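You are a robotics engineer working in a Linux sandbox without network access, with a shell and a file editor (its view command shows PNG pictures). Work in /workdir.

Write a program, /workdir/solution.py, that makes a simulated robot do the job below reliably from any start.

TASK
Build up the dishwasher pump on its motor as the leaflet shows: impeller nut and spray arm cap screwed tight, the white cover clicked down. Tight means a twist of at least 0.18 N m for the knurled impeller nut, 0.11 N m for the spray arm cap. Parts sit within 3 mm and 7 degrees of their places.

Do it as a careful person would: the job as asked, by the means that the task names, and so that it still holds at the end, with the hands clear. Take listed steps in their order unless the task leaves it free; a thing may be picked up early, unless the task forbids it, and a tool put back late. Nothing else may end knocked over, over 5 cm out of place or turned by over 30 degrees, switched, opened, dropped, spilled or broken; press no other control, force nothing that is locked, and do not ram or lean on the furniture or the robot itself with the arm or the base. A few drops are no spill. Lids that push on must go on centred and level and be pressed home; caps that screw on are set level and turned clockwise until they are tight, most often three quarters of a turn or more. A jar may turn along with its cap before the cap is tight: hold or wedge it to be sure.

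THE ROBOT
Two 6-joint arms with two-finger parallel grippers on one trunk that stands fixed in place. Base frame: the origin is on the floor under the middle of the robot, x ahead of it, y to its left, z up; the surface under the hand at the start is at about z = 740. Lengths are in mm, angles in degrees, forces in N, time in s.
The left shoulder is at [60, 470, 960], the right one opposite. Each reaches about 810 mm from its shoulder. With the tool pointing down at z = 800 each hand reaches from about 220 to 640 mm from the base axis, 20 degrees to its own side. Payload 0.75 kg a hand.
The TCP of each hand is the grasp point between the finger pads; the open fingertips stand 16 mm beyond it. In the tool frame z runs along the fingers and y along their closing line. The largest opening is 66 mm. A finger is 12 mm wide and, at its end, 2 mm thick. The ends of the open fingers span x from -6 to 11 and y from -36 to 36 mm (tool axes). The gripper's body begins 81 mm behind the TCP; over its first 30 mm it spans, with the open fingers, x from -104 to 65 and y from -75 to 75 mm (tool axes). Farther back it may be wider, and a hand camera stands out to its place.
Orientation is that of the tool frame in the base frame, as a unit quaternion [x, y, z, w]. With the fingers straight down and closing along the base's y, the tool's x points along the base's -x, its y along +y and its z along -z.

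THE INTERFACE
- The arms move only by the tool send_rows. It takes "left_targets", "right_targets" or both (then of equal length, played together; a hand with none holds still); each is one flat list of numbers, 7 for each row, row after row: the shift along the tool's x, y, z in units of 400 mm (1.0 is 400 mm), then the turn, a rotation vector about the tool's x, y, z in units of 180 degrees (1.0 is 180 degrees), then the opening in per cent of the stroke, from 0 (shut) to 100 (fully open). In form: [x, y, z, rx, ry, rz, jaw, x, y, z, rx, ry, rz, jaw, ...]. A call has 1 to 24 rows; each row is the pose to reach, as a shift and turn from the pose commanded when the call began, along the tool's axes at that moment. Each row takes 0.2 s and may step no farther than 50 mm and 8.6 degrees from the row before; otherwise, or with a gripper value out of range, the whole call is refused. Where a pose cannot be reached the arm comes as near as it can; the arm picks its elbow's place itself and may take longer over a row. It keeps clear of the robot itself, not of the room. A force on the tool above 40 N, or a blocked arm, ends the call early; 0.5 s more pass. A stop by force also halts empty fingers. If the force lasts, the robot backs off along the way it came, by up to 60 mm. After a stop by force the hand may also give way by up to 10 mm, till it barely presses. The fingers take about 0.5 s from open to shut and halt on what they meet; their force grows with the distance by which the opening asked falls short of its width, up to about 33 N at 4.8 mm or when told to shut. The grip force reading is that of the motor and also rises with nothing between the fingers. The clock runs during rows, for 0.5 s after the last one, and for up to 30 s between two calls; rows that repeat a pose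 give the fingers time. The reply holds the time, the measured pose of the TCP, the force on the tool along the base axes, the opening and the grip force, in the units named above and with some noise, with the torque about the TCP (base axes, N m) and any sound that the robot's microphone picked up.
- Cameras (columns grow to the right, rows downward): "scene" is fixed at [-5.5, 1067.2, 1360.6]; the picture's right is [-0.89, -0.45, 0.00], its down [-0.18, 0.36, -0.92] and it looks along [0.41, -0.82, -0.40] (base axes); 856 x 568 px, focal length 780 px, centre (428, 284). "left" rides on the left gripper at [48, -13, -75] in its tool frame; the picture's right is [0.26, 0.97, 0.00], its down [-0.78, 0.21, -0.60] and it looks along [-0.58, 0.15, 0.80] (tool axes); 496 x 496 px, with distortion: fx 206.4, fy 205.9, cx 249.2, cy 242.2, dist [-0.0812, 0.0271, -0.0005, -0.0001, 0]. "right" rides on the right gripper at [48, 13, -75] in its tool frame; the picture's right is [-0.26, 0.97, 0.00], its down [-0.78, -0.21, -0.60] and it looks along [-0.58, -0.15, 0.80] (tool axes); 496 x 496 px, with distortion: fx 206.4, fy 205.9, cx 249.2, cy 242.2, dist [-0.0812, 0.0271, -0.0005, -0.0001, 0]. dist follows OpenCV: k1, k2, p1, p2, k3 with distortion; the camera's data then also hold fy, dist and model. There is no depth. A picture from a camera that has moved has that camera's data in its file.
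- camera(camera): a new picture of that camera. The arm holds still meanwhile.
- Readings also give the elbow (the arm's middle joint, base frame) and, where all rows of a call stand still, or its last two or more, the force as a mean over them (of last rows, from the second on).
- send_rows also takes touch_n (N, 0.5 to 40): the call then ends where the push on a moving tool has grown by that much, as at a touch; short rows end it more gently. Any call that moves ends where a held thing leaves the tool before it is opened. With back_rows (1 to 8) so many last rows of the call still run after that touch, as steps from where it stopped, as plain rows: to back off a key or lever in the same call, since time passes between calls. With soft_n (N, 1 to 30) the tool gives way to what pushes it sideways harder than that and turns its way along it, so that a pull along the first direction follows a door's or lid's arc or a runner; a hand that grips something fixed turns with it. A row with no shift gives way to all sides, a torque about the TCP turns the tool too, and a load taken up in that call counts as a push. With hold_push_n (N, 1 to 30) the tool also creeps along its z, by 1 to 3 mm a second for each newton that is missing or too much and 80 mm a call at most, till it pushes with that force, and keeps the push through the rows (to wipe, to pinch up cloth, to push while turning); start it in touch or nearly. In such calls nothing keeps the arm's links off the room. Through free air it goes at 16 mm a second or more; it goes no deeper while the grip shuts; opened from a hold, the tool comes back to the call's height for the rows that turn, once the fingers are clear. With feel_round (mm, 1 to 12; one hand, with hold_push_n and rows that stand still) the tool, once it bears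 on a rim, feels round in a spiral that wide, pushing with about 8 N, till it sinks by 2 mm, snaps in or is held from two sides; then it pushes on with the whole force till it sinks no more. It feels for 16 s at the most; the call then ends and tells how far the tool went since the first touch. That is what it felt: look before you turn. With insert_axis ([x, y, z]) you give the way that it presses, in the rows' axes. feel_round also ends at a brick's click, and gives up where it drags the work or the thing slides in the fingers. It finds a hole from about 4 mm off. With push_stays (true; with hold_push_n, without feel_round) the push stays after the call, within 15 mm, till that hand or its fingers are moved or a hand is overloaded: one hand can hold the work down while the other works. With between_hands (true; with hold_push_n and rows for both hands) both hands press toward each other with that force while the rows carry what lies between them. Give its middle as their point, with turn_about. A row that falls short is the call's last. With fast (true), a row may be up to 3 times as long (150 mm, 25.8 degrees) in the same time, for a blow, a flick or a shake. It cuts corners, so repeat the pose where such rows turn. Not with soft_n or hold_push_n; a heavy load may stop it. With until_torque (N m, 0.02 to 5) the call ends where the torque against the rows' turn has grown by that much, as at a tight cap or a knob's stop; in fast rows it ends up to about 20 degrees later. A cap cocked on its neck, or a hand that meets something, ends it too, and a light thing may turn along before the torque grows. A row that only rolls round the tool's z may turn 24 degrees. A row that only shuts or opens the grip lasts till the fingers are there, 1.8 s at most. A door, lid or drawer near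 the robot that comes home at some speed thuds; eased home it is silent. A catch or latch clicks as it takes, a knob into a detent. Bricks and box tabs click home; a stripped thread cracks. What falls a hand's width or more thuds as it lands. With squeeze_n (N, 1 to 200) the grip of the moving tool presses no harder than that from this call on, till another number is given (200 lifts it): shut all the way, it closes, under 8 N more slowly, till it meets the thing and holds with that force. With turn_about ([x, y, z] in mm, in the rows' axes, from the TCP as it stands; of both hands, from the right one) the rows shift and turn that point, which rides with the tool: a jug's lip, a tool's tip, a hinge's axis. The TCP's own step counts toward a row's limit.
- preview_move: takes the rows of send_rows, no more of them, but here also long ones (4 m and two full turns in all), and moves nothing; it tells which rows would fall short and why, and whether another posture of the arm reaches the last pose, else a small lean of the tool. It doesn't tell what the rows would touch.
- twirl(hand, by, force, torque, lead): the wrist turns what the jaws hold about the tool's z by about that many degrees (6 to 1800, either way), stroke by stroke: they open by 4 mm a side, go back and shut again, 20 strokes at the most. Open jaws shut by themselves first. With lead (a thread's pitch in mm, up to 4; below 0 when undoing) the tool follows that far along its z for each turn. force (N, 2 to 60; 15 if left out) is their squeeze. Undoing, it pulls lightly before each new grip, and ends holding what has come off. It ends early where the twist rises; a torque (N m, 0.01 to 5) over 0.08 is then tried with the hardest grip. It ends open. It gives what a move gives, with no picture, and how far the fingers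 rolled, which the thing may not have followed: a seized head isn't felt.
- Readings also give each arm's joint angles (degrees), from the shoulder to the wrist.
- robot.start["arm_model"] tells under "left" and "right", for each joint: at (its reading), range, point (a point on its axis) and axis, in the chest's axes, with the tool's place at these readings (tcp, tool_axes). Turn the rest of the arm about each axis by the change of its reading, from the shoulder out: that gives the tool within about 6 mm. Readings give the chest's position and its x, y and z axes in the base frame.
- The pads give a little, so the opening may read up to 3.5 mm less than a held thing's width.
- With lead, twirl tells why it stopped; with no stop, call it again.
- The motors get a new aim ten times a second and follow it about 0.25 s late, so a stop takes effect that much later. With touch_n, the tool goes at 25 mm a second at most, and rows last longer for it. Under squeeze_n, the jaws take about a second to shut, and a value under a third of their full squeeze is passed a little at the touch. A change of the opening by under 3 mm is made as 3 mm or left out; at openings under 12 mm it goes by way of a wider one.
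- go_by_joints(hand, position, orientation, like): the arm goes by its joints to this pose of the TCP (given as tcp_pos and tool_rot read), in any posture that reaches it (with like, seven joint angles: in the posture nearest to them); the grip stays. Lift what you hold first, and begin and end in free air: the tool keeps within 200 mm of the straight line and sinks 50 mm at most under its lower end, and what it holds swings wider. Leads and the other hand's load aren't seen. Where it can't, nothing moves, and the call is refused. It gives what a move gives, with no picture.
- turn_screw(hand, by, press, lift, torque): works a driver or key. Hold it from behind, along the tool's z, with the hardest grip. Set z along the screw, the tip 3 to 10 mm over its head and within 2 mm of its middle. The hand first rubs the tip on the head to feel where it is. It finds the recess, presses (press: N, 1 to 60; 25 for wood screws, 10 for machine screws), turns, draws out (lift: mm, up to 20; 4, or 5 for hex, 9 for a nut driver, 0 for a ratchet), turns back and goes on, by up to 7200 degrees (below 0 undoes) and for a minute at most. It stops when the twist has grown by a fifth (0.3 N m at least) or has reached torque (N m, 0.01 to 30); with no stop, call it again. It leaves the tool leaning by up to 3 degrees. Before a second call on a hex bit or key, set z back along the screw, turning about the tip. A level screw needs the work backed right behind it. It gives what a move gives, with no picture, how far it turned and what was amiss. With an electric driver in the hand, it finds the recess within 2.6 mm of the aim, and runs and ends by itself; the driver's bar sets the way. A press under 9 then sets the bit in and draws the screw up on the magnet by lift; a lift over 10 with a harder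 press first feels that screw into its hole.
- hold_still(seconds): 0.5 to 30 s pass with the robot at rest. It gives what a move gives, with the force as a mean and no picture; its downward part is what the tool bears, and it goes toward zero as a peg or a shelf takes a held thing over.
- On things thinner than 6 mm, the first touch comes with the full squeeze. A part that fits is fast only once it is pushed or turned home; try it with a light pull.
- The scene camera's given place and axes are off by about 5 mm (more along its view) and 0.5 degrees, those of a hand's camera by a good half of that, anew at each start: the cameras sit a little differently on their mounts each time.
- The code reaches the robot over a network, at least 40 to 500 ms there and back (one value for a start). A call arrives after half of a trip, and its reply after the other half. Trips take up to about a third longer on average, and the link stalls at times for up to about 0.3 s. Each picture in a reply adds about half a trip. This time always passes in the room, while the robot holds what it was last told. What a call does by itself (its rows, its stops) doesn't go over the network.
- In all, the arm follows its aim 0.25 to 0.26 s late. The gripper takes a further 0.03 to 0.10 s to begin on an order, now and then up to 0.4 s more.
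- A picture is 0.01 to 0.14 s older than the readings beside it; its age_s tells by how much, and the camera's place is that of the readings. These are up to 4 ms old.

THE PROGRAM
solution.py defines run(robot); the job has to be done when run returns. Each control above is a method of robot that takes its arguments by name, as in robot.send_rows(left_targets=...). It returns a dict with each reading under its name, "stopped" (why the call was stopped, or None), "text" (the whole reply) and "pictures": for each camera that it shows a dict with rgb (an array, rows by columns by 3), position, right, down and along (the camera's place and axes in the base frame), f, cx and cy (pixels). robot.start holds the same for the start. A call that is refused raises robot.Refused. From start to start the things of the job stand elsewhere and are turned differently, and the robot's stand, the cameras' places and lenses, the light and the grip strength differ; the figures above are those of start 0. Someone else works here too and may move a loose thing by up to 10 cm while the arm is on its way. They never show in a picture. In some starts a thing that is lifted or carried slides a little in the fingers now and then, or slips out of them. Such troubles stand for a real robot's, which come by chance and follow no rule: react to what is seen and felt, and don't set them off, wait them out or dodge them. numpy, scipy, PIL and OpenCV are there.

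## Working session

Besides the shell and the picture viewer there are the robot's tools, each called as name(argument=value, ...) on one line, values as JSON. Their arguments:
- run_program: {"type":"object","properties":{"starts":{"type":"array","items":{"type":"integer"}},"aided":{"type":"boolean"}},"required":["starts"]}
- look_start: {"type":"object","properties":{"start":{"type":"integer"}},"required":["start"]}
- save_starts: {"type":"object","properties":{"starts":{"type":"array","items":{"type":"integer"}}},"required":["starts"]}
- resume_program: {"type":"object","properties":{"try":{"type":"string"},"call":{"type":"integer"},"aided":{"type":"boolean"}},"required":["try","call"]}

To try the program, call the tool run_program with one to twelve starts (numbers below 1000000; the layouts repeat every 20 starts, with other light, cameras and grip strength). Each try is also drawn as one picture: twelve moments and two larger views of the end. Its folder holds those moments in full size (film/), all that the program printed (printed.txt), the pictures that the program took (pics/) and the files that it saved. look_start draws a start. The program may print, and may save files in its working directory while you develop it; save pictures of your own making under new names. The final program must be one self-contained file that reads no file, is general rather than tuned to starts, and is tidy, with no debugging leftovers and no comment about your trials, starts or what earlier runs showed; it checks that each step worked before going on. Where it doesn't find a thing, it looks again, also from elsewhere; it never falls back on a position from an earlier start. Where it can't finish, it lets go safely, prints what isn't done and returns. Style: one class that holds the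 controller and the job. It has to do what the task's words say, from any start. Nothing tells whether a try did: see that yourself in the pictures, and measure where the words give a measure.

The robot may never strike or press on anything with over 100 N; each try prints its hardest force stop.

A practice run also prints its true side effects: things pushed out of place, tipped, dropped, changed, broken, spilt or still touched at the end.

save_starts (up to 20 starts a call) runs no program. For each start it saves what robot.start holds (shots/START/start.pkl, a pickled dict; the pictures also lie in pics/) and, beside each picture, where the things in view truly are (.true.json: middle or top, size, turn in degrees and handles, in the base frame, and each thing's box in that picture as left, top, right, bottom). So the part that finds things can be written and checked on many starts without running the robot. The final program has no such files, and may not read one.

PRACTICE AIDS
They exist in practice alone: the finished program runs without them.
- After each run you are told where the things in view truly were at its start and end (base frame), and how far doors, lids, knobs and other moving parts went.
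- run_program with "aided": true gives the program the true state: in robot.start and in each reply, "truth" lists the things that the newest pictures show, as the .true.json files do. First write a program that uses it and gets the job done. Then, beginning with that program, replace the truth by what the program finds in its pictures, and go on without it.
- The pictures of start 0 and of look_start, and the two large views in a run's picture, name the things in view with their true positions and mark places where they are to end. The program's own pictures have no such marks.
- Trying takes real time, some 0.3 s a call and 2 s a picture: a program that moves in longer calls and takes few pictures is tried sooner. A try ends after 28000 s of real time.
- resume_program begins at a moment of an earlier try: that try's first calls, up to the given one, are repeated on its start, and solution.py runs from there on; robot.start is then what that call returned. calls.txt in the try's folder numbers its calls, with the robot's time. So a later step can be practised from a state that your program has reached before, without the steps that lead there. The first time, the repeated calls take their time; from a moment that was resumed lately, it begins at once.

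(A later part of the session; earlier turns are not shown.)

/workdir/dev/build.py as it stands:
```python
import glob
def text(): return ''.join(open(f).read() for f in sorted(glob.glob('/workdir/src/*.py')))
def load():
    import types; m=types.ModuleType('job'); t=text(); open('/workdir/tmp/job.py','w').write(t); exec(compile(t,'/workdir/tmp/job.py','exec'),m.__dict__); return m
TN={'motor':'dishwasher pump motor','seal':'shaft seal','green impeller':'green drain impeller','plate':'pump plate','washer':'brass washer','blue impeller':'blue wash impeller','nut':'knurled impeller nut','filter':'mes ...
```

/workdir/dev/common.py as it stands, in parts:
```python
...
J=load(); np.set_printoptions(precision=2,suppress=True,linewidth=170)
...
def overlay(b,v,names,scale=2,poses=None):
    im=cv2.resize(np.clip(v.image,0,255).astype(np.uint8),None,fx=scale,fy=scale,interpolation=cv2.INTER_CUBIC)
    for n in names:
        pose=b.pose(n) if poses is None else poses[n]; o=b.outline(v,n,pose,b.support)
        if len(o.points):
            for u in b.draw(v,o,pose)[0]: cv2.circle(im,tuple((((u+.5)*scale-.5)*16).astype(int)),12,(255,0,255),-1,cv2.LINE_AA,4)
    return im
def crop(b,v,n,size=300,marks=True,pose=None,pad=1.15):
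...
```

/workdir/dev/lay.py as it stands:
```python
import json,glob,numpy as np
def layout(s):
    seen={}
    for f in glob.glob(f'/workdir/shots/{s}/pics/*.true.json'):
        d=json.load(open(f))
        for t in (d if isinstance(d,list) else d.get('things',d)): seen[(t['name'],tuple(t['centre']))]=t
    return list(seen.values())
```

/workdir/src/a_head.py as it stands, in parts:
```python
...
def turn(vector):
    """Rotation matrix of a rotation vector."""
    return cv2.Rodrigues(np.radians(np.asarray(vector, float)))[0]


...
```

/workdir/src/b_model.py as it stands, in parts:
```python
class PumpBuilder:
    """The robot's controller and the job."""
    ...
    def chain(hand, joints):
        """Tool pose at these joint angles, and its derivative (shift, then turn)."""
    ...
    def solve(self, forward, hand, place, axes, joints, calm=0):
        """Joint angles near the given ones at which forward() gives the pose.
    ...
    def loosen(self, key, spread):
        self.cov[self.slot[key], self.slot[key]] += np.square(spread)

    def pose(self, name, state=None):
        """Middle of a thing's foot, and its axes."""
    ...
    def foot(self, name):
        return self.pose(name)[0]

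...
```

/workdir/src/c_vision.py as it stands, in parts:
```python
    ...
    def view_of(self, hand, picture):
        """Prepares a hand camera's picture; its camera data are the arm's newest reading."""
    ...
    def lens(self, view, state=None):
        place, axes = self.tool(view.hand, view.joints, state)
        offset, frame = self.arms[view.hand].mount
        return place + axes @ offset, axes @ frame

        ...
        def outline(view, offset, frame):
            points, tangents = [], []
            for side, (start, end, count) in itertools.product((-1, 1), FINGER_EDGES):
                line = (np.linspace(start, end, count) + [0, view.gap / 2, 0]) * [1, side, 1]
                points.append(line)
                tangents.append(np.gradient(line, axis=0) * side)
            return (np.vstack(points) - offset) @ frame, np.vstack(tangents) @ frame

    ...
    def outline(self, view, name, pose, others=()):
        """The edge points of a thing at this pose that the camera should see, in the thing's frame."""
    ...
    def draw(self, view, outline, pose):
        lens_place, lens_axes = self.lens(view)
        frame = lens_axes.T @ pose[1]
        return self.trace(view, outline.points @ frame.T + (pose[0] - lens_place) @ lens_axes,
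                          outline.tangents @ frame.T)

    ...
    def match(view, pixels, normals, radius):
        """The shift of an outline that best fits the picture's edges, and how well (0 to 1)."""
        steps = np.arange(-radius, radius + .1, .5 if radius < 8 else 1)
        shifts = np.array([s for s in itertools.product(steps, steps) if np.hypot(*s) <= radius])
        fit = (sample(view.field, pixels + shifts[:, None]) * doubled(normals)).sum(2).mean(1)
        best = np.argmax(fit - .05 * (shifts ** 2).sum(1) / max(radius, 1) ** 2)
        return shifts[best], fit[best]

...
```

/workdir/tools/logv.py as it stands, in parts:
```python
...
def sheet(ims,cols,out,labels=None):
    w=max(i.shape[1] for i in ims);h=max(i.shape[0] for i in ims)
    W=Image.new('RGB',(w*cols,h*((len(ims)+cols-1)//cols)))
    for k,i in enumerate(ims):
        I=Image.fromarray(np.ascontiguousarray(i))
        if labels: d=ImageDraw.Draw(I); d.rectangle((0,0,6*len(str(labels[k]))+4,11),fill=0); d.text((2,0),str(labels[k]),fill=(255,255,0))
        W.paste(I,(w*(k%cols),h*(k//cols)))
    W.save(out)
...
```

```bash
cd /workdir; cat runs/018_start8/trace.txt | cut -c1-200
```

```text
[0] survey t=0
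[30] bring_motor t=43
[30] best_stand t=43
[30] [374.7  13.7 740. ] -> [374.7  13.7 740. ]
[30] pick seal t=43
[30] close_on left seal 1.5 28 -47.6 0 20 0 t=43
[33]   look seal [-51.  167.4   4. ] t0.0 (true -51 168 4 t0 y-92) | motor [374.6  13.7  -0. ] t0.1 (true 372 11 0 t0 y-97) mot.62 sea.72 gap 65.9 F [0.8, -0.8, 1.5]
[35]   look seal [-50.8 167.3   3.8] t0.0 (true -51 168 4 t0 y-92) | motor [374.5  13.6  -0. ] t0.1 (true 372 11 0 t0 y-97) mot.57 sea.71 gap 48.0 F [-0.4, 0.7, 0.9]
[43]   look seal [-50.9 167.8  35.8] t1.6 (true -52 169 38 t0 y-91) | motor [374.5  13.6  -0. ] t0.1 (true 372 11 0 t0 y-97) sea.56 gap 24.6 F [-0.1, 0.6, -2.6]
[43] insert seal t=64
[45]   look seal [ -1.5   3.7 128.9] t2.7 (true -3 5 130 t3 y-99) | motor [374.1  13.5  -0. ] t0.1 (true 372 11 0 t0 y-97) mot.71 sea.42 gap 24.6 F [-2.5, 6.8, -0.8]
[45] lower seal 127 8 t=68
[50]   look seal [  0.1   0.7 123.9] t1.2 (true -1 2 125 t3 y-99) | motor [374.1  13.6  -0. ] t0.1 (true 372 11 0 t0 y-97) mot.72 sea.42 gap 24.6 F [4.1, -7.4, 0.3]
[50] lower seal 120 2.5 t=73
[52]   look seal [  0.7   0.6 118.6] t0.2 (true -1 2 120 t2 y-99) | motor [374.1  13.4  -0. ] t0.1 (true 372 11 0 t0 y-97) mot.70 sea.48 gap 24.6 F [5.2, -7.5, 0.7]
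[52] lower seal 114 2.5 t=75
[54]   look seal [ -0.7  -0.1 116. ] t0.1 (true -2 1 117 t2 y-99) | motor [374.1  13.3  -0. ] t0.1 (true 372 11 0 t0 y-97) mot.70 sea.54 gap 25.8 F [3.6, -3.4, 1.2]
[54] lower seal 103 6 t=76
[56]   look seal [ 0.3  0.1 97.6] t0.4 (true 0 1 98 t1 y-99) | motor [374.2  13.2  -0. ] t0.1 (true 372 11 0 t0 y-97) mot.68 sea.48 gap 26.2 F [2.1, -5.1, 4.3]
[56] lower seal 56 6 t=78
[58]   look seal [ 0.3  0.3 52.8] t0.9 (true 0 1 53 t0 y-99) | motor [374.1  13.2  -0. ] t0.1 (true 372 11 0 t0 y-97) mot.54 sea.48 gap 26.2 F [4.7, -7.6, 4.7]
[58] let_go left t=81
[62] check_seat left seal 46 t=87
[64]   look seal [ 0.1 -0.1 47.3] t2.9 (true 0 0 46 t0 y-99) | motor [375.5  11.8  -0. ] t0.1 (true 372 11 0 t0 y-97) mot.73 sea.52 gap 65.9 F [0.1, 0.3, -2.0]
[64] pick green impeller t=88
[64] close_on left green impeller 17 19 -31.0 0 20 0 t=88
[67]   look green i [ 18.7 257.7   4. ] t0.2 (true 19 259 4 t0 y-63) | motor [375.5  11.9  -0. ] t0.1 (true 372 11 0 t0 y-97) gre.55 gap 65.9 F [0.9, -1.3, 1.4]
[69]   look green i [ 18.6 257.4   4.1] t0.2 (true 19 259 4 t0 y-63) | motor [375.4  11.9  -0. ] t0.1 (true 372 11 0 t0 y-97) gre.47 gap 39.0 F [-0.5, 0.0, 1.1]
[77]   look green i [ 17.5 257.   40.2] t1.1 (true 19 258 38 t1 y-63) | motor [375.4  11.9  -0. ] t0.1 (true 372 11 0 t0 y-97) gre.64 gap 19.0 F [-1.0, 0.5, -2.5]
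[77] insert green impeller t=105
[79]   look green i [ -0.3   5.2 145.6] t0.4 (true 0 5 143 t1 y-88) | motor [375.5  12.1  -0. ] t0.1 (true 372 11 0 t0 y-97) gre.66 mot.72 gap 19.0 F [-3.3, 5.2, -1.2]
[79] lower green impeller 127 8 t=109
[84]   look green i [ -1.    0.2 128.1] t1.3 (true -1 0 124 t2 y-88) | motor [375.4  12.1  -0. ] t0.1 (true 372 11 0 t0 y-97) gre.59 mot.71 gap 19.0 F [-0.5, -0.2, -1.5]
[84] lower green impeller 127 8 t=115
[89]   look green i [  0.4  -0.1 125.5] t2.2 (true 0 0 120 t4 y-88) | motor [375.4  12.1  -0. ] t0.1 (true 372 11 0 t0 y-97) gre.56 mot.73 gap 19.0 F [-2.6, 3.5, -2.4]
[89] lower green impeller 120 2.5 t=120
[91]   look green i [ -0.8   1.  110.4] t0.9 (true -1 1 107 t0 y-88) | motor [375.3  12.   -0. ] t0.1 (true 372 11 0 t0 y-97) gre.63 mot.67 gap 19.0 F [-2.5, 5.1, -0.7]
[91] lower green impeller 114 2.5 t=122
[93]   look green i [ -0.8   1.  105.1] t0.5 (true -1 0 101 t1 y-88) | motor [375.2  12.   -0. ] t0.2 (true 372 12 0 t0 y-97) gre.63 mot.64 gap 19.0 F [-1.1, 2.8, -0.3]
[93] lower green impeller 103 6 t=123
[95]   look green i [-0.5  1.  96.8] t0.5 (true -1 0 93 t2 y-89) | motor [375.3  11.8  -0. ] t0.2 (true 372 12 0 t0 y-97) gre.62 mot.65 gap 19.0 F [-2.5, 4.0, 0.0]
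[95] lower green impeller 60 6 t=125
[97]   look green i [ 0.4  0.4 56.2] t0.5 (true 0 0 55 t0 y-89) | motor [375.3  11.8  -0. ] t0.1 (true 372 12 0 t0 y-97) gre.59 mot.64 gap 19.4 F [4.0, -5.8, 13.5]
[97] let_go left t=128
[101] check_seat left green impeller 55 t=133
[103]   look green i [ 0.1  0.5 56.7] t1.8 (true 0 0 55 t0 y-90) | motor [375.   12.6  -0. ] t0.1 (true 372 12 0 t0 y-97) gre.66 mot.70 gap 65.9 F [-0.4, 0.1, -0.2]
[103] pick plate t=135
[103] close_on left plate 4.5 33.5 -13.3 0 20 0 t=135
[106]   look plate [ -6.1 384.3   3. ] t0.0 (true -6 386 4 t0 y-50) | motor [375.   12.6  -0. ] t0.1 (true 372 12 0 t0 y-97) pla.79 gap 65.9 F [1.0, -0.4, 1.0]
[108]   look plate [ -6.1 384.4   3.2] t0.0 (true -6 386 4 t0 y-50) | motor [375.   12.6  -0. ] t0.1 (true 372 12 0 t0 y-97) pla.77 gap 54.1 F [1.1, 0.7, 1.6]
[116]   look plate [-11.  384.2  34.5] t1.2 (true -5 384 36 t0 y-51) | motor [375.   12.6  -0. ] t0.1 (true 372 12 0 t0 y-97) pla.33 gap 32.6 F [-0.5, -0.9, -3.7]
[116] insert plate t=152
[118]   look plate [ -3.5   7.  127.9] t0.9 (true 0 2 128 t1 y-93) | motor [375.2  11.9  -0. ] t0.1 (true 372 12 0 t0 y-97) mot.78 pla.36 gap 32.6 F [-1.2, 3.1, -0.2]
[118] lower plate 128.0 10 t=158
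[123]   look plate [  2.3  -2.7 128.4] t1.0 (true 5 -8 129 t1 y-93) | motor [375.1  11.9  -0. ] t0.1 (true 372 12 0 t0 y-97) mot.61 pla.35 gap 32.6 F [-1.0, 0.9, -1.9]
[123] lower plate 88 8 t=163
[128]   look plate [-0.7  1.4 84.7] t1.3 (true 3 -2 85 t2 y-93) | motor [375.1  11.9  -0. ] t0.1 (true 372 11 0 t0 y-97) mot.70 pla.34 gap 32.5 F [4.1, -7.4, -2.2]
[128] lower plate 88 8 t=170
[133]   look plate [-0.7  2.  82.6] t0.7 (true 3 -1 83 t1 y-93) | motor [375.1  11.7  -0. ] t0.1 (true 372 11 0 t0 y-97) mot.73 pla.33 gap 32.5 F [-0.7, 0.4, -1.4]
[133] lower plate 88 8 t=174
[138]   look plate [-0.4  0.6 82.4] t0.4 (true 3 -3 84 t0 y-93) | motor [375.2  11.7  -0. ] t0.1 (true 372 11 0 t0 y-97) mot.69 pla.33 gap 32.5 F [-2.5, 1.9, 6.7]
[138] lower plate 88 8 t=179
[143]   look plate [ 0.1  1.1 86.6] t0.5 (true 4 -2 88 t0 y-93) | motor [375.3  11.5  -0. ] t0.1 (true 372 11 0 t0 y-97) mot.69 pla.35 gap 32.5 F [-0.8, 0.3, -2.2]
[143] lower plate 81 2.5 t=184
[145]   look plate [-0.5  1.7 82. ] t0.3 (true 3 -1 83 t1 y-93) | motor [375.4  11.4  -0. ] t0.1 (true 372 11 0 t0 y-97) mot.71 pla.35 gap 32.5 F [0.5, 0.2, 17.6]
[145] lower plate 75 2.5 t=186
[147]   look plate [ 0.1  0.9 81.9] t0.1 (true 4 -2 83 t1 y-93) | motor [375.7  11.4  -0. ] t0.1 (true 372 11 0 t0 y-97) mot.72 pla.34 gap 32.5 F [-1.9, 5.7, 23.2]
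[147] lower plate 88 8 t=188
[152]   look plate [-0.6  2.5 83.9] t0.5 (true 3 0 85 t1 y-93) | motor [375.4  11.2  -0. ] t0.1 (true 372 11 0 t0 y-97) mot.71 pla.34 gap 32.5 F [2.9, -4.3, -1.5]
[152] lower plate 88 8 t=192
[157]   look plate [ 1.3  1.7 89.7] t0.4 (true 5 -1 91 t1 y-93) | motor [375.5  11.1  -0. ] t0.1 (true 372 11 0 t0 y-97) mot.72 pla.36 gap 32.5 F [-1.9, -2.5, -1.5]
[157] lower plate 88 8 t=198
[162]   look plate [ 1.   2.5 87. ] t0.3 (true 5 -1 88 t1 y-93) | motor [375.6  11.1  -0. ] t0.1 (true 372 11 0 t0 y-97) mot.71 pla.35 gap 32.5 F [1.6, -4.3, -1.3]
[162] lower plate 88 8 t=202
[167]   look plate [-0.2 -0.3 87.5] t0.3 (true 4 -3 89 t1 y-94) | motor [375.7  10.9  -0. ] t0.1 (true 372 11 0 t0 y-97) mot.69 pla.35 gap 32.5 F [-0.4, 0.6, -1.8]
[167] lower plate 81 2.5 t=207
[169]   look plate [-1.5  1.  81.9] t0.3 (true 3 -2 83 t1 y-94) | motor [375.8  11.   -0. ] t0.1 (true 372 11 0 t0 y-97) mot.72 pla.34 gap 32.5 F [-1.1, 0.4, 18.3]
[169] lower plate 75 2.5 t=209
[171]   look plate [-1.   0.7 81.9] t0.3 (true 3 -2 83 t1 y-93) | motor [375.8  11.   -0. ] t0.1 (true 372 11 0 t0 y-97) mot.75 pla.35 gap 32.5 F [-3.1, 3.7, 25.3]
[171] lower plate 88 8 t=211
[176]   look plate [-1.2  3.  84.4] t0.7 (true 3 0 85 t1 y-93) | motor [375.7  10.8  -0. ] t0.1 (true 372 11 0 t0 y-97) mot.71 pla.33 gap 32.5 F [-1.1, 1.3, -2.7]
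[176] lower plate 88 8 t=216
[181]   look plate [-3.8  3.3 78.4] t1.1 (true 1 0 79 t2 y-93) | motor [375.8  10.8  -0. ] t0.2 (true 372 11 0 t0 y-97) mot.66 pla.31 gap 32.5 F [-2.0, 2.2, 1.1]
[181] lower plate 88 8 t=221
[186]   look plate [ 0.2  0.1 90.4] t0.6 (true 4 -3 91 t1 y-94) | motor [375.9  10.7  -0. ] t0.2 (true 372 11 0 t0 y-97) mot.74 pla.36 gap 32.5 F [4.2, -5.3, -1.6]
[186] lower plate 81 2.5 t=226
[188]   look plate [ 0.1 -0.2 82.3] t0.3 (true 4 -4 83 t1 y-94) | motor [375.8  10.7   0. ] t0.2 (true 372 11 0 t0 y-97) mot.72 pla.35 gap 32.5 F [-5.8, 8.8, 11.0]
[188] lower plate 75 2.5 t=228
[190]   look plate [-0.2 -0.4 81.9] t0.4 (true 4 -4 83 t1 y-94) | motor [376.   10.8   0. ] t0.2 (true 372 11 0 t0 y-97) mot.72 pla.35 gap 32.5 F [-2.6, 3.3, 23.9]
[190] lower plate 88 8 t=230
[195]   look plate [ 0.2  1.7 85. ] t0.2 (true 4 -2 86 t1 y-93) | motor [375.8  10.7   0. ] t0.2 (true 372 11 0 t0 y-97) mot.72 pla.35 gap 32.5 F [3.9, -5.8, -1.5]
[195] lower plate 88 8 t=235
[200]   look plate [ 0.   1.4 87. ] t0.3 (true 4 -2 88 t1 y-94) | motor [375.7  10.7   0. ] t0.2 (true 372 11 0 t0 y-97) mot.72 pla.36 gap 32.5 F [0.7, -1.0, -1.2]
[200] lower plate 88 8 t=239
[205]   look plate [-0.3  1.5 85. ] t0.5 (true 4 -2 85 t1 y-94) | motor [375.8  10.7   0. ] t0.2 (true 372 11 0 t0 y-97) mot.71 pla.36 gap 32.5 F [0.5, -1.7, -2.1]
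[205] lower plate 88 8 t=244
[210]   look plate [-1.7  2.9 83.9] t0.7 (true 2 -1 85 t0 y-94) | motor [375.8  10.6   0. ] t0.2 (true 372 11 0 t0 y-97) mot.75 pla.33 gap 32.5 F [-0.7, -0.5, -2.5]
[210] lower plate 81 2.5 t=249
[212]   look plate [-0.2 -0.6 82.5] t0.0 (true 4 -4 83 t1 y-94) | motor [376.   10.6   0. ] t0.2 (true 372 11 0 t0 y-97) mot.73 pla.35 gap 32.5 F [-5.9, 10.2, 7.2]
[212] lower plate 75 2.5 t=250
[214]   look plate [-0.1 -0.4 82.2] t0.6 (true 4 -4 83 t1 y-94) | motor [376.   10.8   0. ] t0.2 (true 372 11 0 t0 y-97) mot.72 pla.36 gap 32.5 F [-0.5, 0.8, 22.1]
[214] TROUBLE ('the plate does not go on', 'plate')
```

```bash
cd /workdir; export OMP_NUM_THREADS=1 OPENBLAS_NUM_THREADS=1
cat >> dev/common.py <<'E'
class Run:
    def __init__(s,run):
        s.L=pickle.load(open(f'/workdir/runs/{run}/rec.pkl','rb')); s.D=pickle.load(open(f'/workdir/runs/{run}/dbg.pkl','rb'))
        s.b=J.PumpBuilder(types.SimpleNamespace(start=s.L[0][2]))
        for h in J.HANDS: s.b.arms[h].mount=s.D['mounts'][h]
    def view(s,call,after=True):
        b=s.b; k=max(c for c in s.D['states'] if c<call); d=pickle.loads(s.D['states'][k]); d['arms']={h:J.Record(**a) for h,a in d['arms'].items()}; b.__dict__.update(d); b.reply=s.L[k][2]
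        h=s.L[call][1]['camera']
        if after and call in s.D['snaps']: st,b.support,b.attitude,_,_,_,s.cur=s.D['snaps'][call]; b.state=st.copy()
        return b.view_of(h,s.L[call][2]['pictures'][h])
    def truth(s,call,n): return [t for t in s.L[call][2].get('truth') or [] if t['name']==TN[n]]
E
cat > dev/show.py <<'E'
from common import *
R=Run(sys.argv[1]); ims=[]; lab=[]; raw='raw' in sys.argv
for c in [int(a) for a in sys.argv[2:] if a.isdigit()]:
    v=R.view(c); b=R.b; names=[n for n in b.support if np.linalg.norm(b.foot(n)-b.lens(v)[0])<300]
    im=overlay(b,v,[] if raw else names,2)[:860]; im=((im/255.)**.75*255).astype(np.uint8)
    ims.append(cv2.resize(im[::-1,::-1],None,fx=.66,fy=.66,interpolation=cv2.INTER_AREA)); lab.append(c)
sheet(ims,min(3,len(ims)),'/workdir/tmp/s.png',lab)
E
python dev/show.py 018_start8 52 77 84 116 123 186
```

```text
(no output)
```

View /workdir/tmp/s.png

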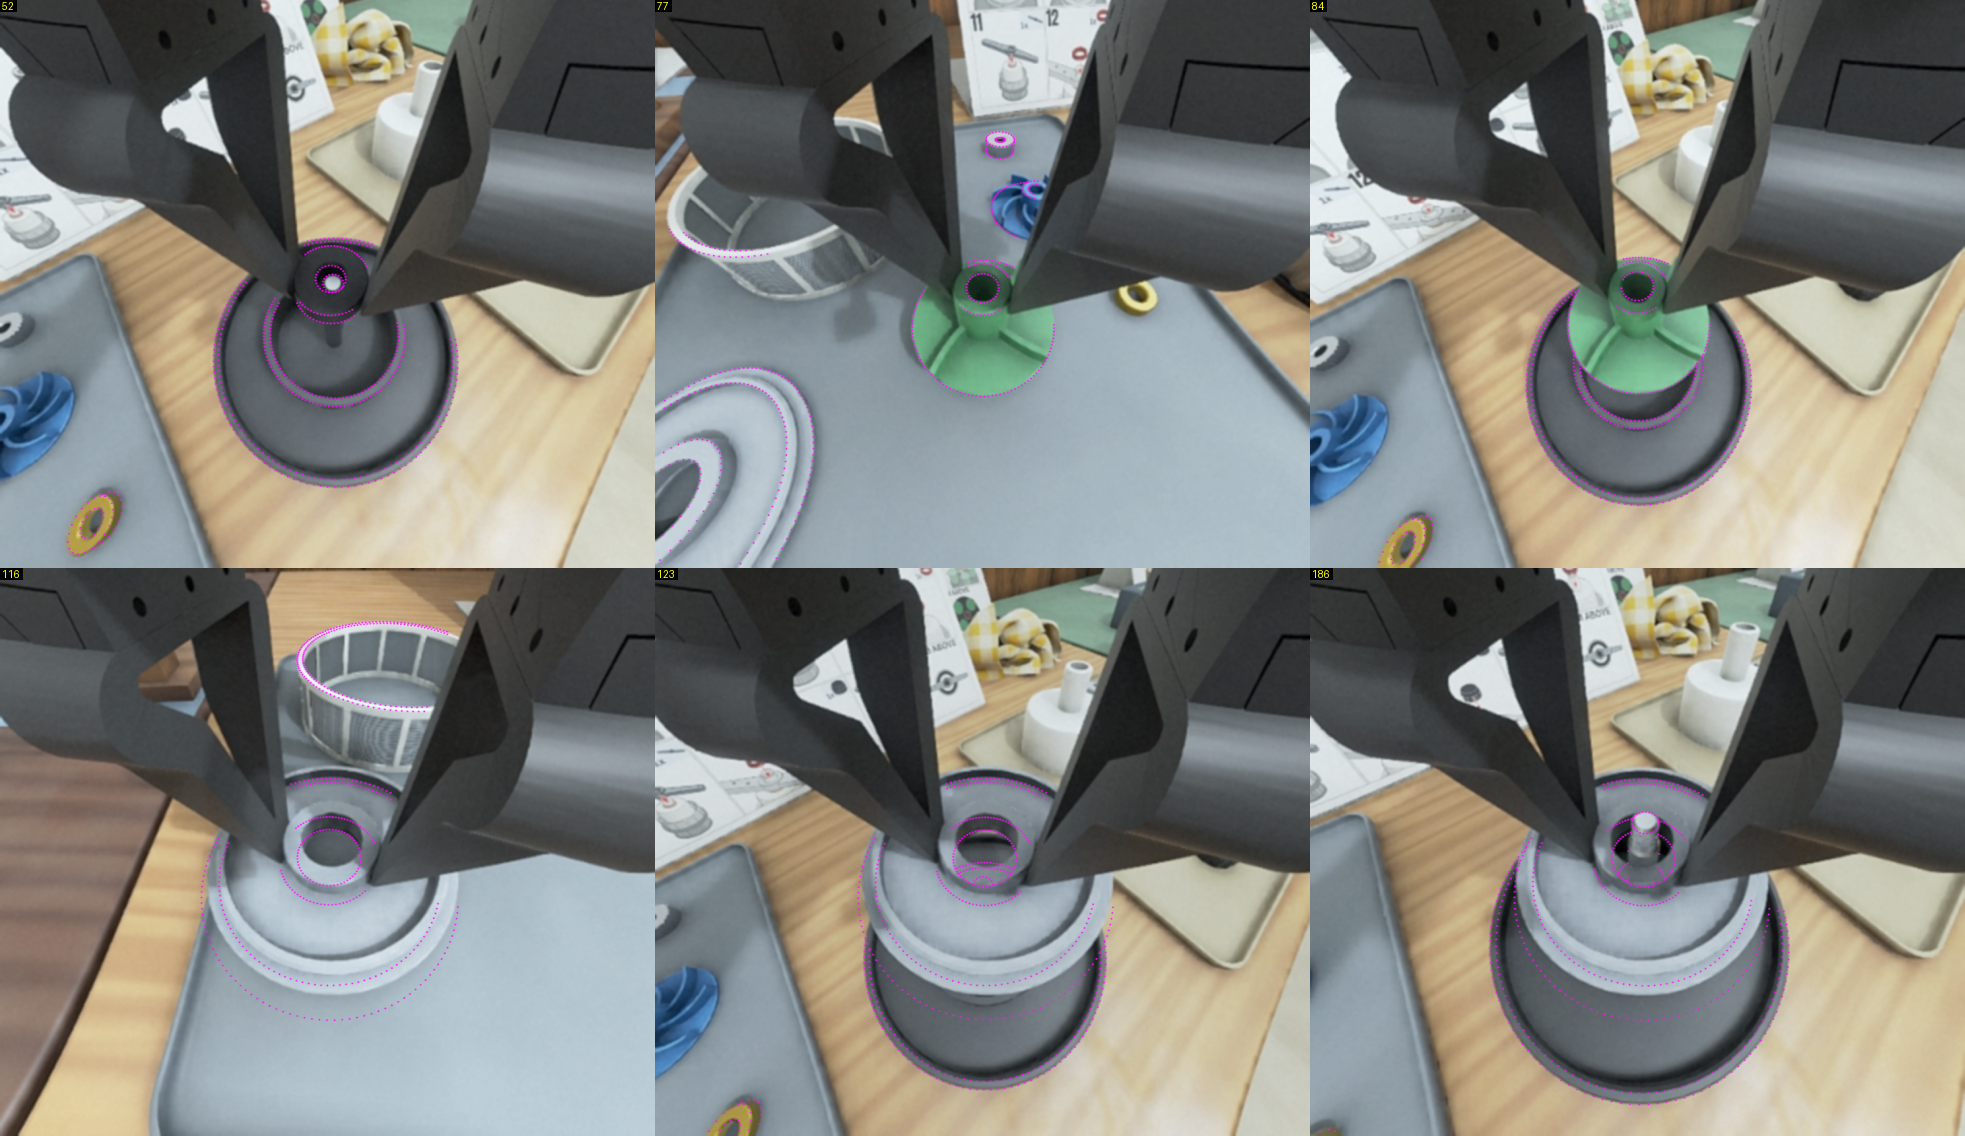

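```bash
cd /workdir; export OMP_NUM_THREADS=1 OPENBLAS_NUM_THREADS=1
cat > /tmp/v.py <<'E'
import sys; sys.path[:0]=['/workdir/dev']
from common import *
R=Run('018_start8'); ims=[]
for c in(79,91,95,103):
    v=R.view(c); b=R.b; n='green impeller'; t=R.truth(c,n)[0]; print(t, R.truth(c,'motor')[0]['centre'])
    p,A=b.pose(n); ims+=[crop(b,v,n,420),crop(b,v,n,420,pose=(np.r_[p[:2],t['foot_top_z'][0]],np.eye(3)))]
v=R.view(116,False); b=R.b; n='plate'; print(b.state[b.slot[n]]@np.r_[b.attitude[n].T,np.zeros((2,3))], R.truth(116,n))
ims+=[crop(b,v,n,420)]; b.loosen(n,[1,1,1,1.5,1.5]); o=b.outline(v,n,b.pose(n)); px,nr,_=b.draw(v,o,b.pose(n))
for r in(2,4,8,12,16,24): print(r,b.match(v,px,nr,r))
v=R.view(108); ims+=[crop(b,v,n,420)]
f=np.linalg.norm(v.field,axis=2); ims+=[np.dstack([np.clip(R.view(116).field[80:330,130:380].__pow__(2).sum(2)**.5*255,0,255).astype(np.uint8)]*3)[::-1,::-1]]
sheet(ims,4,'/workdir/tmp/s.png')
E
python /tmp/v.py
```

```text
{'name': 'green drain impeller', 'centre': [372.0, 16.0, 898.0], 'size': [58.0, 58.0, 29.0], 'yaw': -88.0, 'tilt': 1, 'foot_top_z': [883.0, 914.0]} [372.0, 11.0, 801.0]
{'name': 'green drain impeller', 'centre': [371.0, 12.0, 862.0], 'size': [58.0, 58.0, 29.0], 'yaw': -88.0, 'tilt': 0, 'foot_top_z': [847.0, 877.0]} [372.0, 11.0, 801.0]
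{'name': 'green drain impeller', 'centre': [371.0, 12.0, 848.0], 'size': [58.0, 58.0, 29.0], 'yaw': -89.0, 'tilt': 2, 'foot_top_z': [833.0, 864.0]} [372.0, 12.0, 801.0]
{'name': 'green drain impeller', 'centre': [372.0, 12.0, 810.0], 'size': [58.0, 58.0, 29.0], 'yaw': -90.0, 'tilt': 0, 'foot_top_z': [795.0, 824.0]} [372.0, 12.0, 801.0]
[ 3.05  0.   19.36] [{'name': 'pump plate', 'centre': [367.0, 396.0, 783.0], 'size': [92.0, 92.0, 13.0], 'yaw': -51.0, 'tilt': 0, 'foot_top_z': [776.0, 790.0]}]
2 (array([-0.5, -1. ]), np.float64(0.22588004991988603))
4 (array([ 0., -4.]), np.float64(0.29866037490151076))
8 (array([ 0., -5.]), np.float64(0.32780228075514595))
12 (array([ 0., -5.]), np.float64(0.32780228075514595))
16 (array([ 0., -5.]), np.float64(0.32780228075514595))
24 (array([-4.,  8.]), np.float64(0.3334144414376547))
```

View /workdir/tmp/s.png

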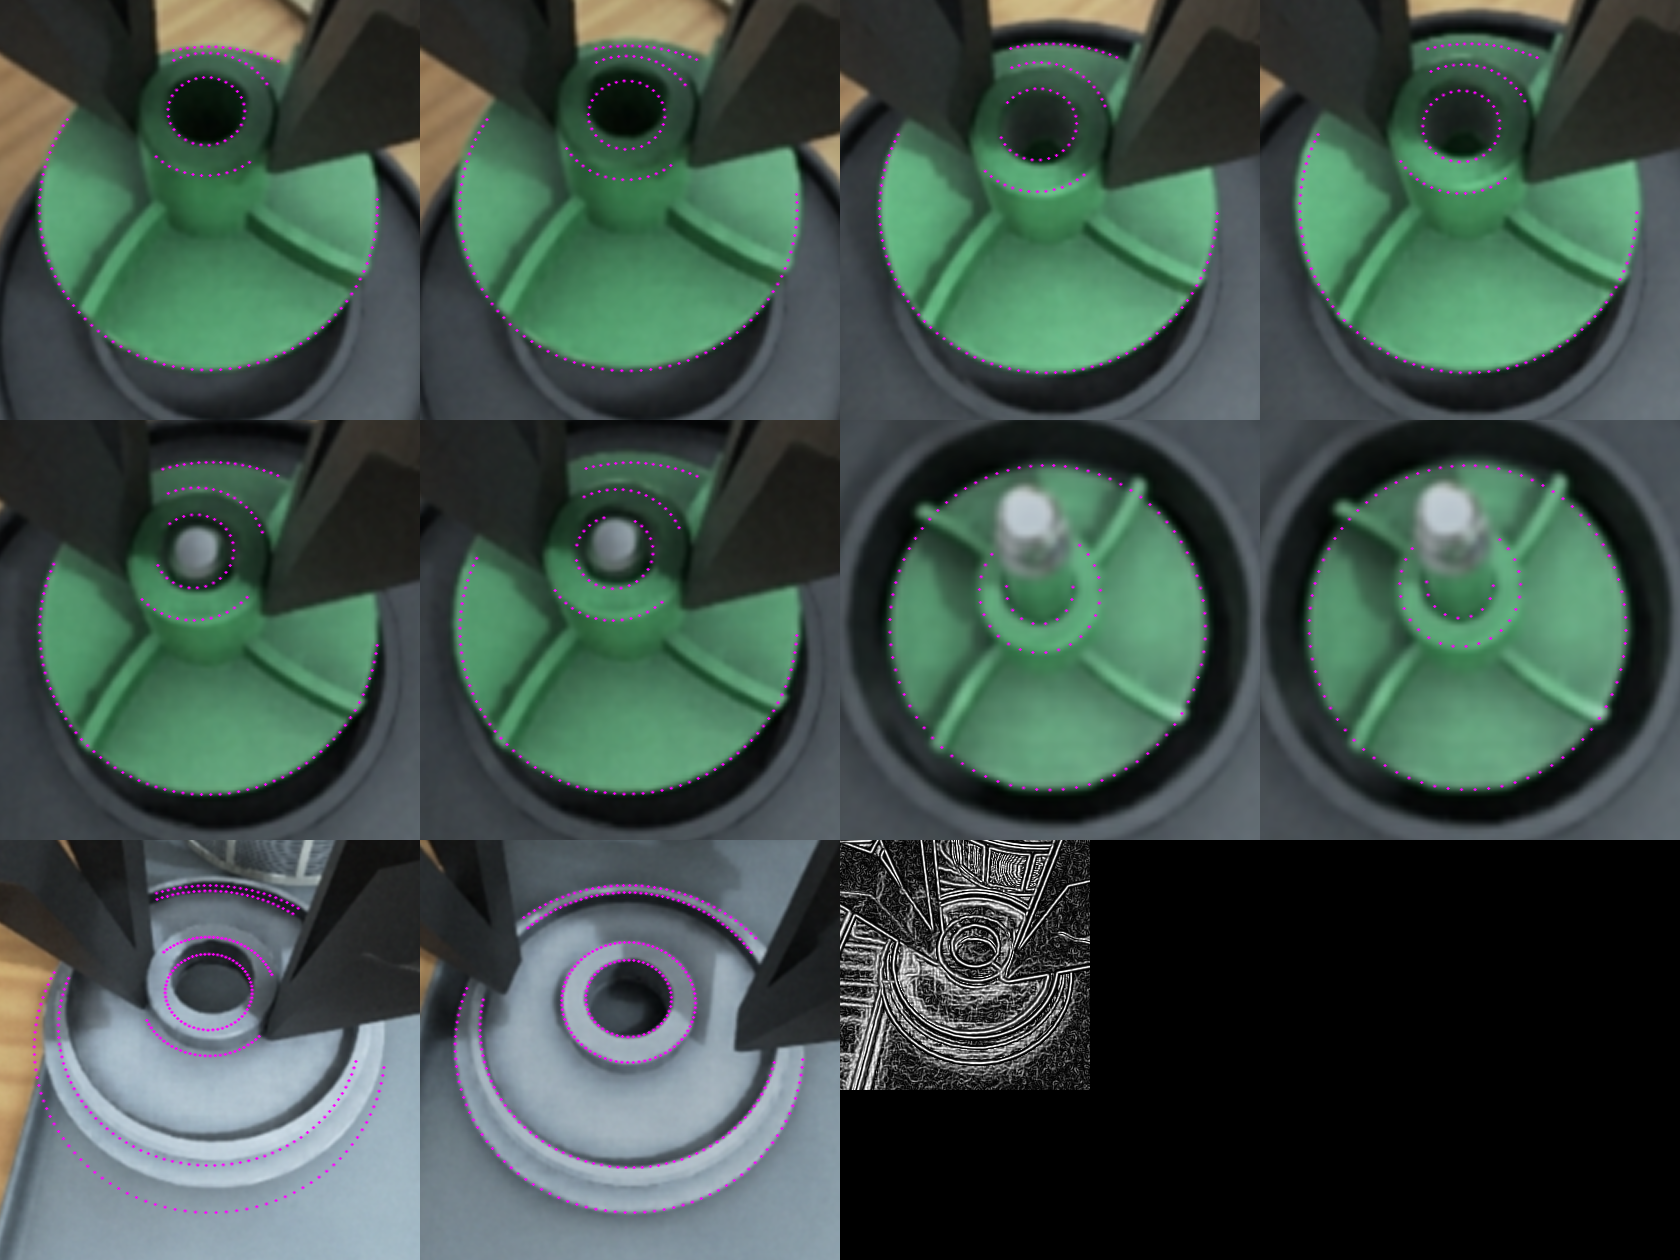

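```bash
cd /workdir; export OMP_NUM_THREADS=1 OPENBLAS_NUM_THREADS=1
cat > dev/servo.py <<'E'
from common import *
R=Run(sys.argv[1]); a,b=int(sys.argv[2]),int(sys.argv[3]); pj=None
from scipy.spatial.transform import Rotation as Ro
aim={}; B=R.b
for c in sorted(R.D['states']):
    n,kw,r=R.L[c]; d=pickle.loads(R.D['states'][c]); h=kw.get('hand') or [k for k in kw if 'targets' in k][0][:-8]; A=d['arms'][h]
    if n=='send_rows':
        row=np.array(kw[h+'_targets'][-7:]); p,F,_=B.chain(h,A['aim']); new=B.solve(B.chain,h,p+F@row[:3]*400,F@J.turn(row[3:6]*180),A['joints'])
        if a<=c<=b: print(c,len(kw[h+'_targets'])//7,'daim',new-A['aim'],'dq',A['joints']-pj[h],'lead',new-A['joints'],'F',np.round(r[h+'_contact_force']))
    pj={k:v['joints'] for k,v in d['arms'].items()}
E
python dev/servo.py 018_start8 107 142 | sed 's/  */ /g; s/\[ /[/g; s/0\././g'; python - <<'E'
import sys; sys.path[:0]=['/workdir/dev']
from lay import *
for t in layout(8): print(t['name'],t['size'],end='; ')
E
```

```text
107 4 daim [-.34 5.97 .84 .4 -7.08 -.61] dq [-.17 5.92 .74 .57 -6.86 -.8 ] lead [-.22 .07 .1 -.11 -.32 .04] F [1. 1. 2.]
109 2 daim [-.05 1.78 -.54 -.29 -2. .29] dq [-.15 1.88 .12 -.21 -2.26 .08] lead [-.11 -.04 -.56 -.19 -.06 .26] F [-1. 1. 1.]
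110 3 daim [.38 .87 -.13 .23 -.9 .02] dq [.1 .63 -.23 .05 -.41 .52] lead [.17 .2 -.46 -.01 -.55 -.24] F [-5. . 7.]
111 2 daim [-.02 -2.25 .91 -.13 -.4 -.47] dq [.06 -.08 .28 -.22 -.91 -.35] lead [.1 -1.97 .17 .07 -.05 -.36] F [3. -1. -2.]
112 2 daim [-.34 -.27 -.75 .31 .7 -.11] dq [. -.44 -.02 .18 .47 -.25] lead [-.24 -1.8 -.56 .21 .18 -.22] F [-. . -2.]
113 2 daim [-.06 2.52 -.16 .01 .03 .56] dq [-.19 .43 -.03 .14 -.04 .05] lead [-.12 .28 -.69 .08 .26 .29] F [-3. 1. 8.]
114 2 daim [-. -. . . -. -.] dq [-.08 .23 -.42 .2 .21 .1 ] lead [-.04 .06 -.27 -.11 .05 .18] F [-2. 1. 7.]
115 5 daim [.01 -7.66 -.66 -.23 6.54 .17] dq [.05 -5.67 -.25 -.53 6.6 .76] lead [-.08 -1.93 -.68 .19 -.01 -.4 ] F [-. -1. -4.]
117 24 daim [-42.03 34.77 -8.4 .59 48.05 .17] dq [-41.96 32.78 -79.55 .64 47.66 -.46] lead [-.15 .05 -1.54 .13 .39 .22] F [-1. 3. -.]
119 2 daim [-.13 1.63 -2.64 .18 .35 -.19] dq [.01 1.7 -2.36 .02 .15 .18] lead [-.29 -.02 -1.81 .29 .59 -.15] F [-4. 7. -1.]
120 2 daim [-.08 -2.25 2.36 .09 -.92 -.24] dq [-.19 -.19 1.99 .43 -1.15 -.31] lead [-.18 -2.08 -1.44 -.04 .82 -.09] F [3. -5. -1.]
121 3 daim [.46 -.38 -1.79 -.49 .97 .4 ] dq [.22 . -1.44 -.49 1.14 .33] lead [.07 -2.47 -1.8 -.04 .66 -.02] F [. . -2.]
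122 2 daim [-.36 -.39 -.35 .4 -.97 -.4 ] dq [-.13 -.12 -.84 .11 -.67 -.13] lead [-.16 -2.74 -1.31 .25 .35 -.29] F [-1. 1. -2.]
124 8 daim [.4 4.85 6.41 -.54 -5.89 -.05] dq [.03 2.1 5.17 -.11 -5.11 -.43] lead [.21 .02 -.07 -.18 -.43 .09] F [-1. . 8.]
125 3 daim [.08 -2.25 -.75 .14 -.28 .48] dq [.11 .03 .23 -.28 -.44 .65] lead [.18 -2.26 -1.05 .25 -.27 -.08] F [-1. 2. -1.]
126 3 daim [-.18 -.56 -.65 .3 .58 -.4 ] dq [-.02 -. -1.1 .22 .45 -.38] lead [.02 -2.82 -.59 .33 -.15 -.1 ] F [-3. 2. -3.]
127 2 daim [-.02 -.56 1.4 .08 -.3 .4 ] dq [. -.34 .7 .22 -.26 .36] lead [. -3.03 .1 .2 -.19 -.07] F [4. -7. -2.]
129 2 daim [.45 -.95 1.84 -1.02 -1.6 .39] dq [.25 -.99 1.89 -.63 -1.66 .25] lead [.21 -2.99 .04 -.2 -.13 .08] F [4. -7. -1.]
130 2 daim [.03 -.23 -.75 .04 .11 -.4 ] dq [.13 -.29 -.4 -.14 .22 -.08] lead [.11 -2.94 -.31 -.02 -.24 -.24] F [3. -4. -2.]
131 2 daim [-.39 3.45 .75 .36 -.2 -.04] dq [-.11 .62 .2 .24 -.29 -.28] lead [-.17 -.1 .24 .11 -.15 . ] F [2. -3. 14.]
132 2 daim [.05 -2.16 -.75 -.4 .39 .44] dq [. -.07 .09 -.15 .01 .39] lead [-.12 -2.19 -.6 -.14 .22 .05] F [-1. . -1.]
134 2 daim [-.1 -.52 -.06 . -.59 -.41] dq [-.16 .03 -.3 -.05 .12 -.14] lead [-.06 -2.74 -.36 -.09 -.49 -.22] F [-1. 2. -2.]
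135 2 daim [.36 -.62 1.06 .38 -.34 -.02] dq [.16 -.44 .64 .12 -.66 -.13] lead [.13 -2.93 .06 .17 -.17 -.11] F [2. -3. -2.]
136 2 daim [-.29 -.19 -.75 -.22 .64 .42] dq [-. -.28 -.25 -. .52 .27] lead [-.16 -2.84 -.44 -.05 -.05 .04] F [2. -3. -1.]
137 2 daim [-.06 3.48 -.04 -.1 -.3 -.4 ] dq [-.03 .33 .58 -.1 -.96 -.15] lead [-.19 .31 -1.07 -.06 .6 -.21] F [-2. 2. 7.]
139 2 daim [.5 -2.57 -.34 -.35 .47 .55] dq [.33 .07 -.46 -.53 .86 .55] lead [-.01 -2.33 -.96 .12 .21 -.21] F [. -2. -1.]
140 2 daim [-.36 -.63 1.73 .4 -1. -.42] dq [-.23 -.37 1.03 .69 -.94 -.4 ] lead [-.14 -2.58 -.26 -.17 .15 -.23] F [5. -6. -1.]
141 2 daim [.25 -.26 -.75 -.4 .3 -.02] dq [. .04 -.3 -.37 .2 -.07] lead [.11 -2.88 -.71 -.2 .25 -.18] F [-1. 2. -3.]
142 2 daim [.08 -.3 -.31 .02 .1 .38] dq [.03 .02 -.62 .05 .5 .04] lead [.17 -3.2 -.39 -.23 -.16 .16] F [-1. . -2.]
dishwasher pump motor [140.0, 140.0, 123.0]; shaft seal [28.0, 28.0, 9.0]; green drain impeller [58.0, 58.0, 29.0]; pump plate [92.0, 92.0, 13.0]; brass washer [22.0, 22.0, 8.0]; blue wash impeller [60.0, 60.0, 20.0]; mesh filter [131.0, 131.0, 45.0]; red bearing ring [40.0, 40.0, 8.0]; red bearing ring [40.0, 40.0, 8.0]; spray arm [300.0, 50.0, 18.0]; knurled impeller nut [26.0, 26.0, 12.0]; pump cover [92.0, 92.0, 102.0]; spray arm cap [40.0, 40.0, 27.0]; spray arm tray [320.0, 330.0, 12.0]; wide pump tray [320.0, 330.0, 12.0]; pump leaflet [420.0, 193.0, 265.0]; 
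```

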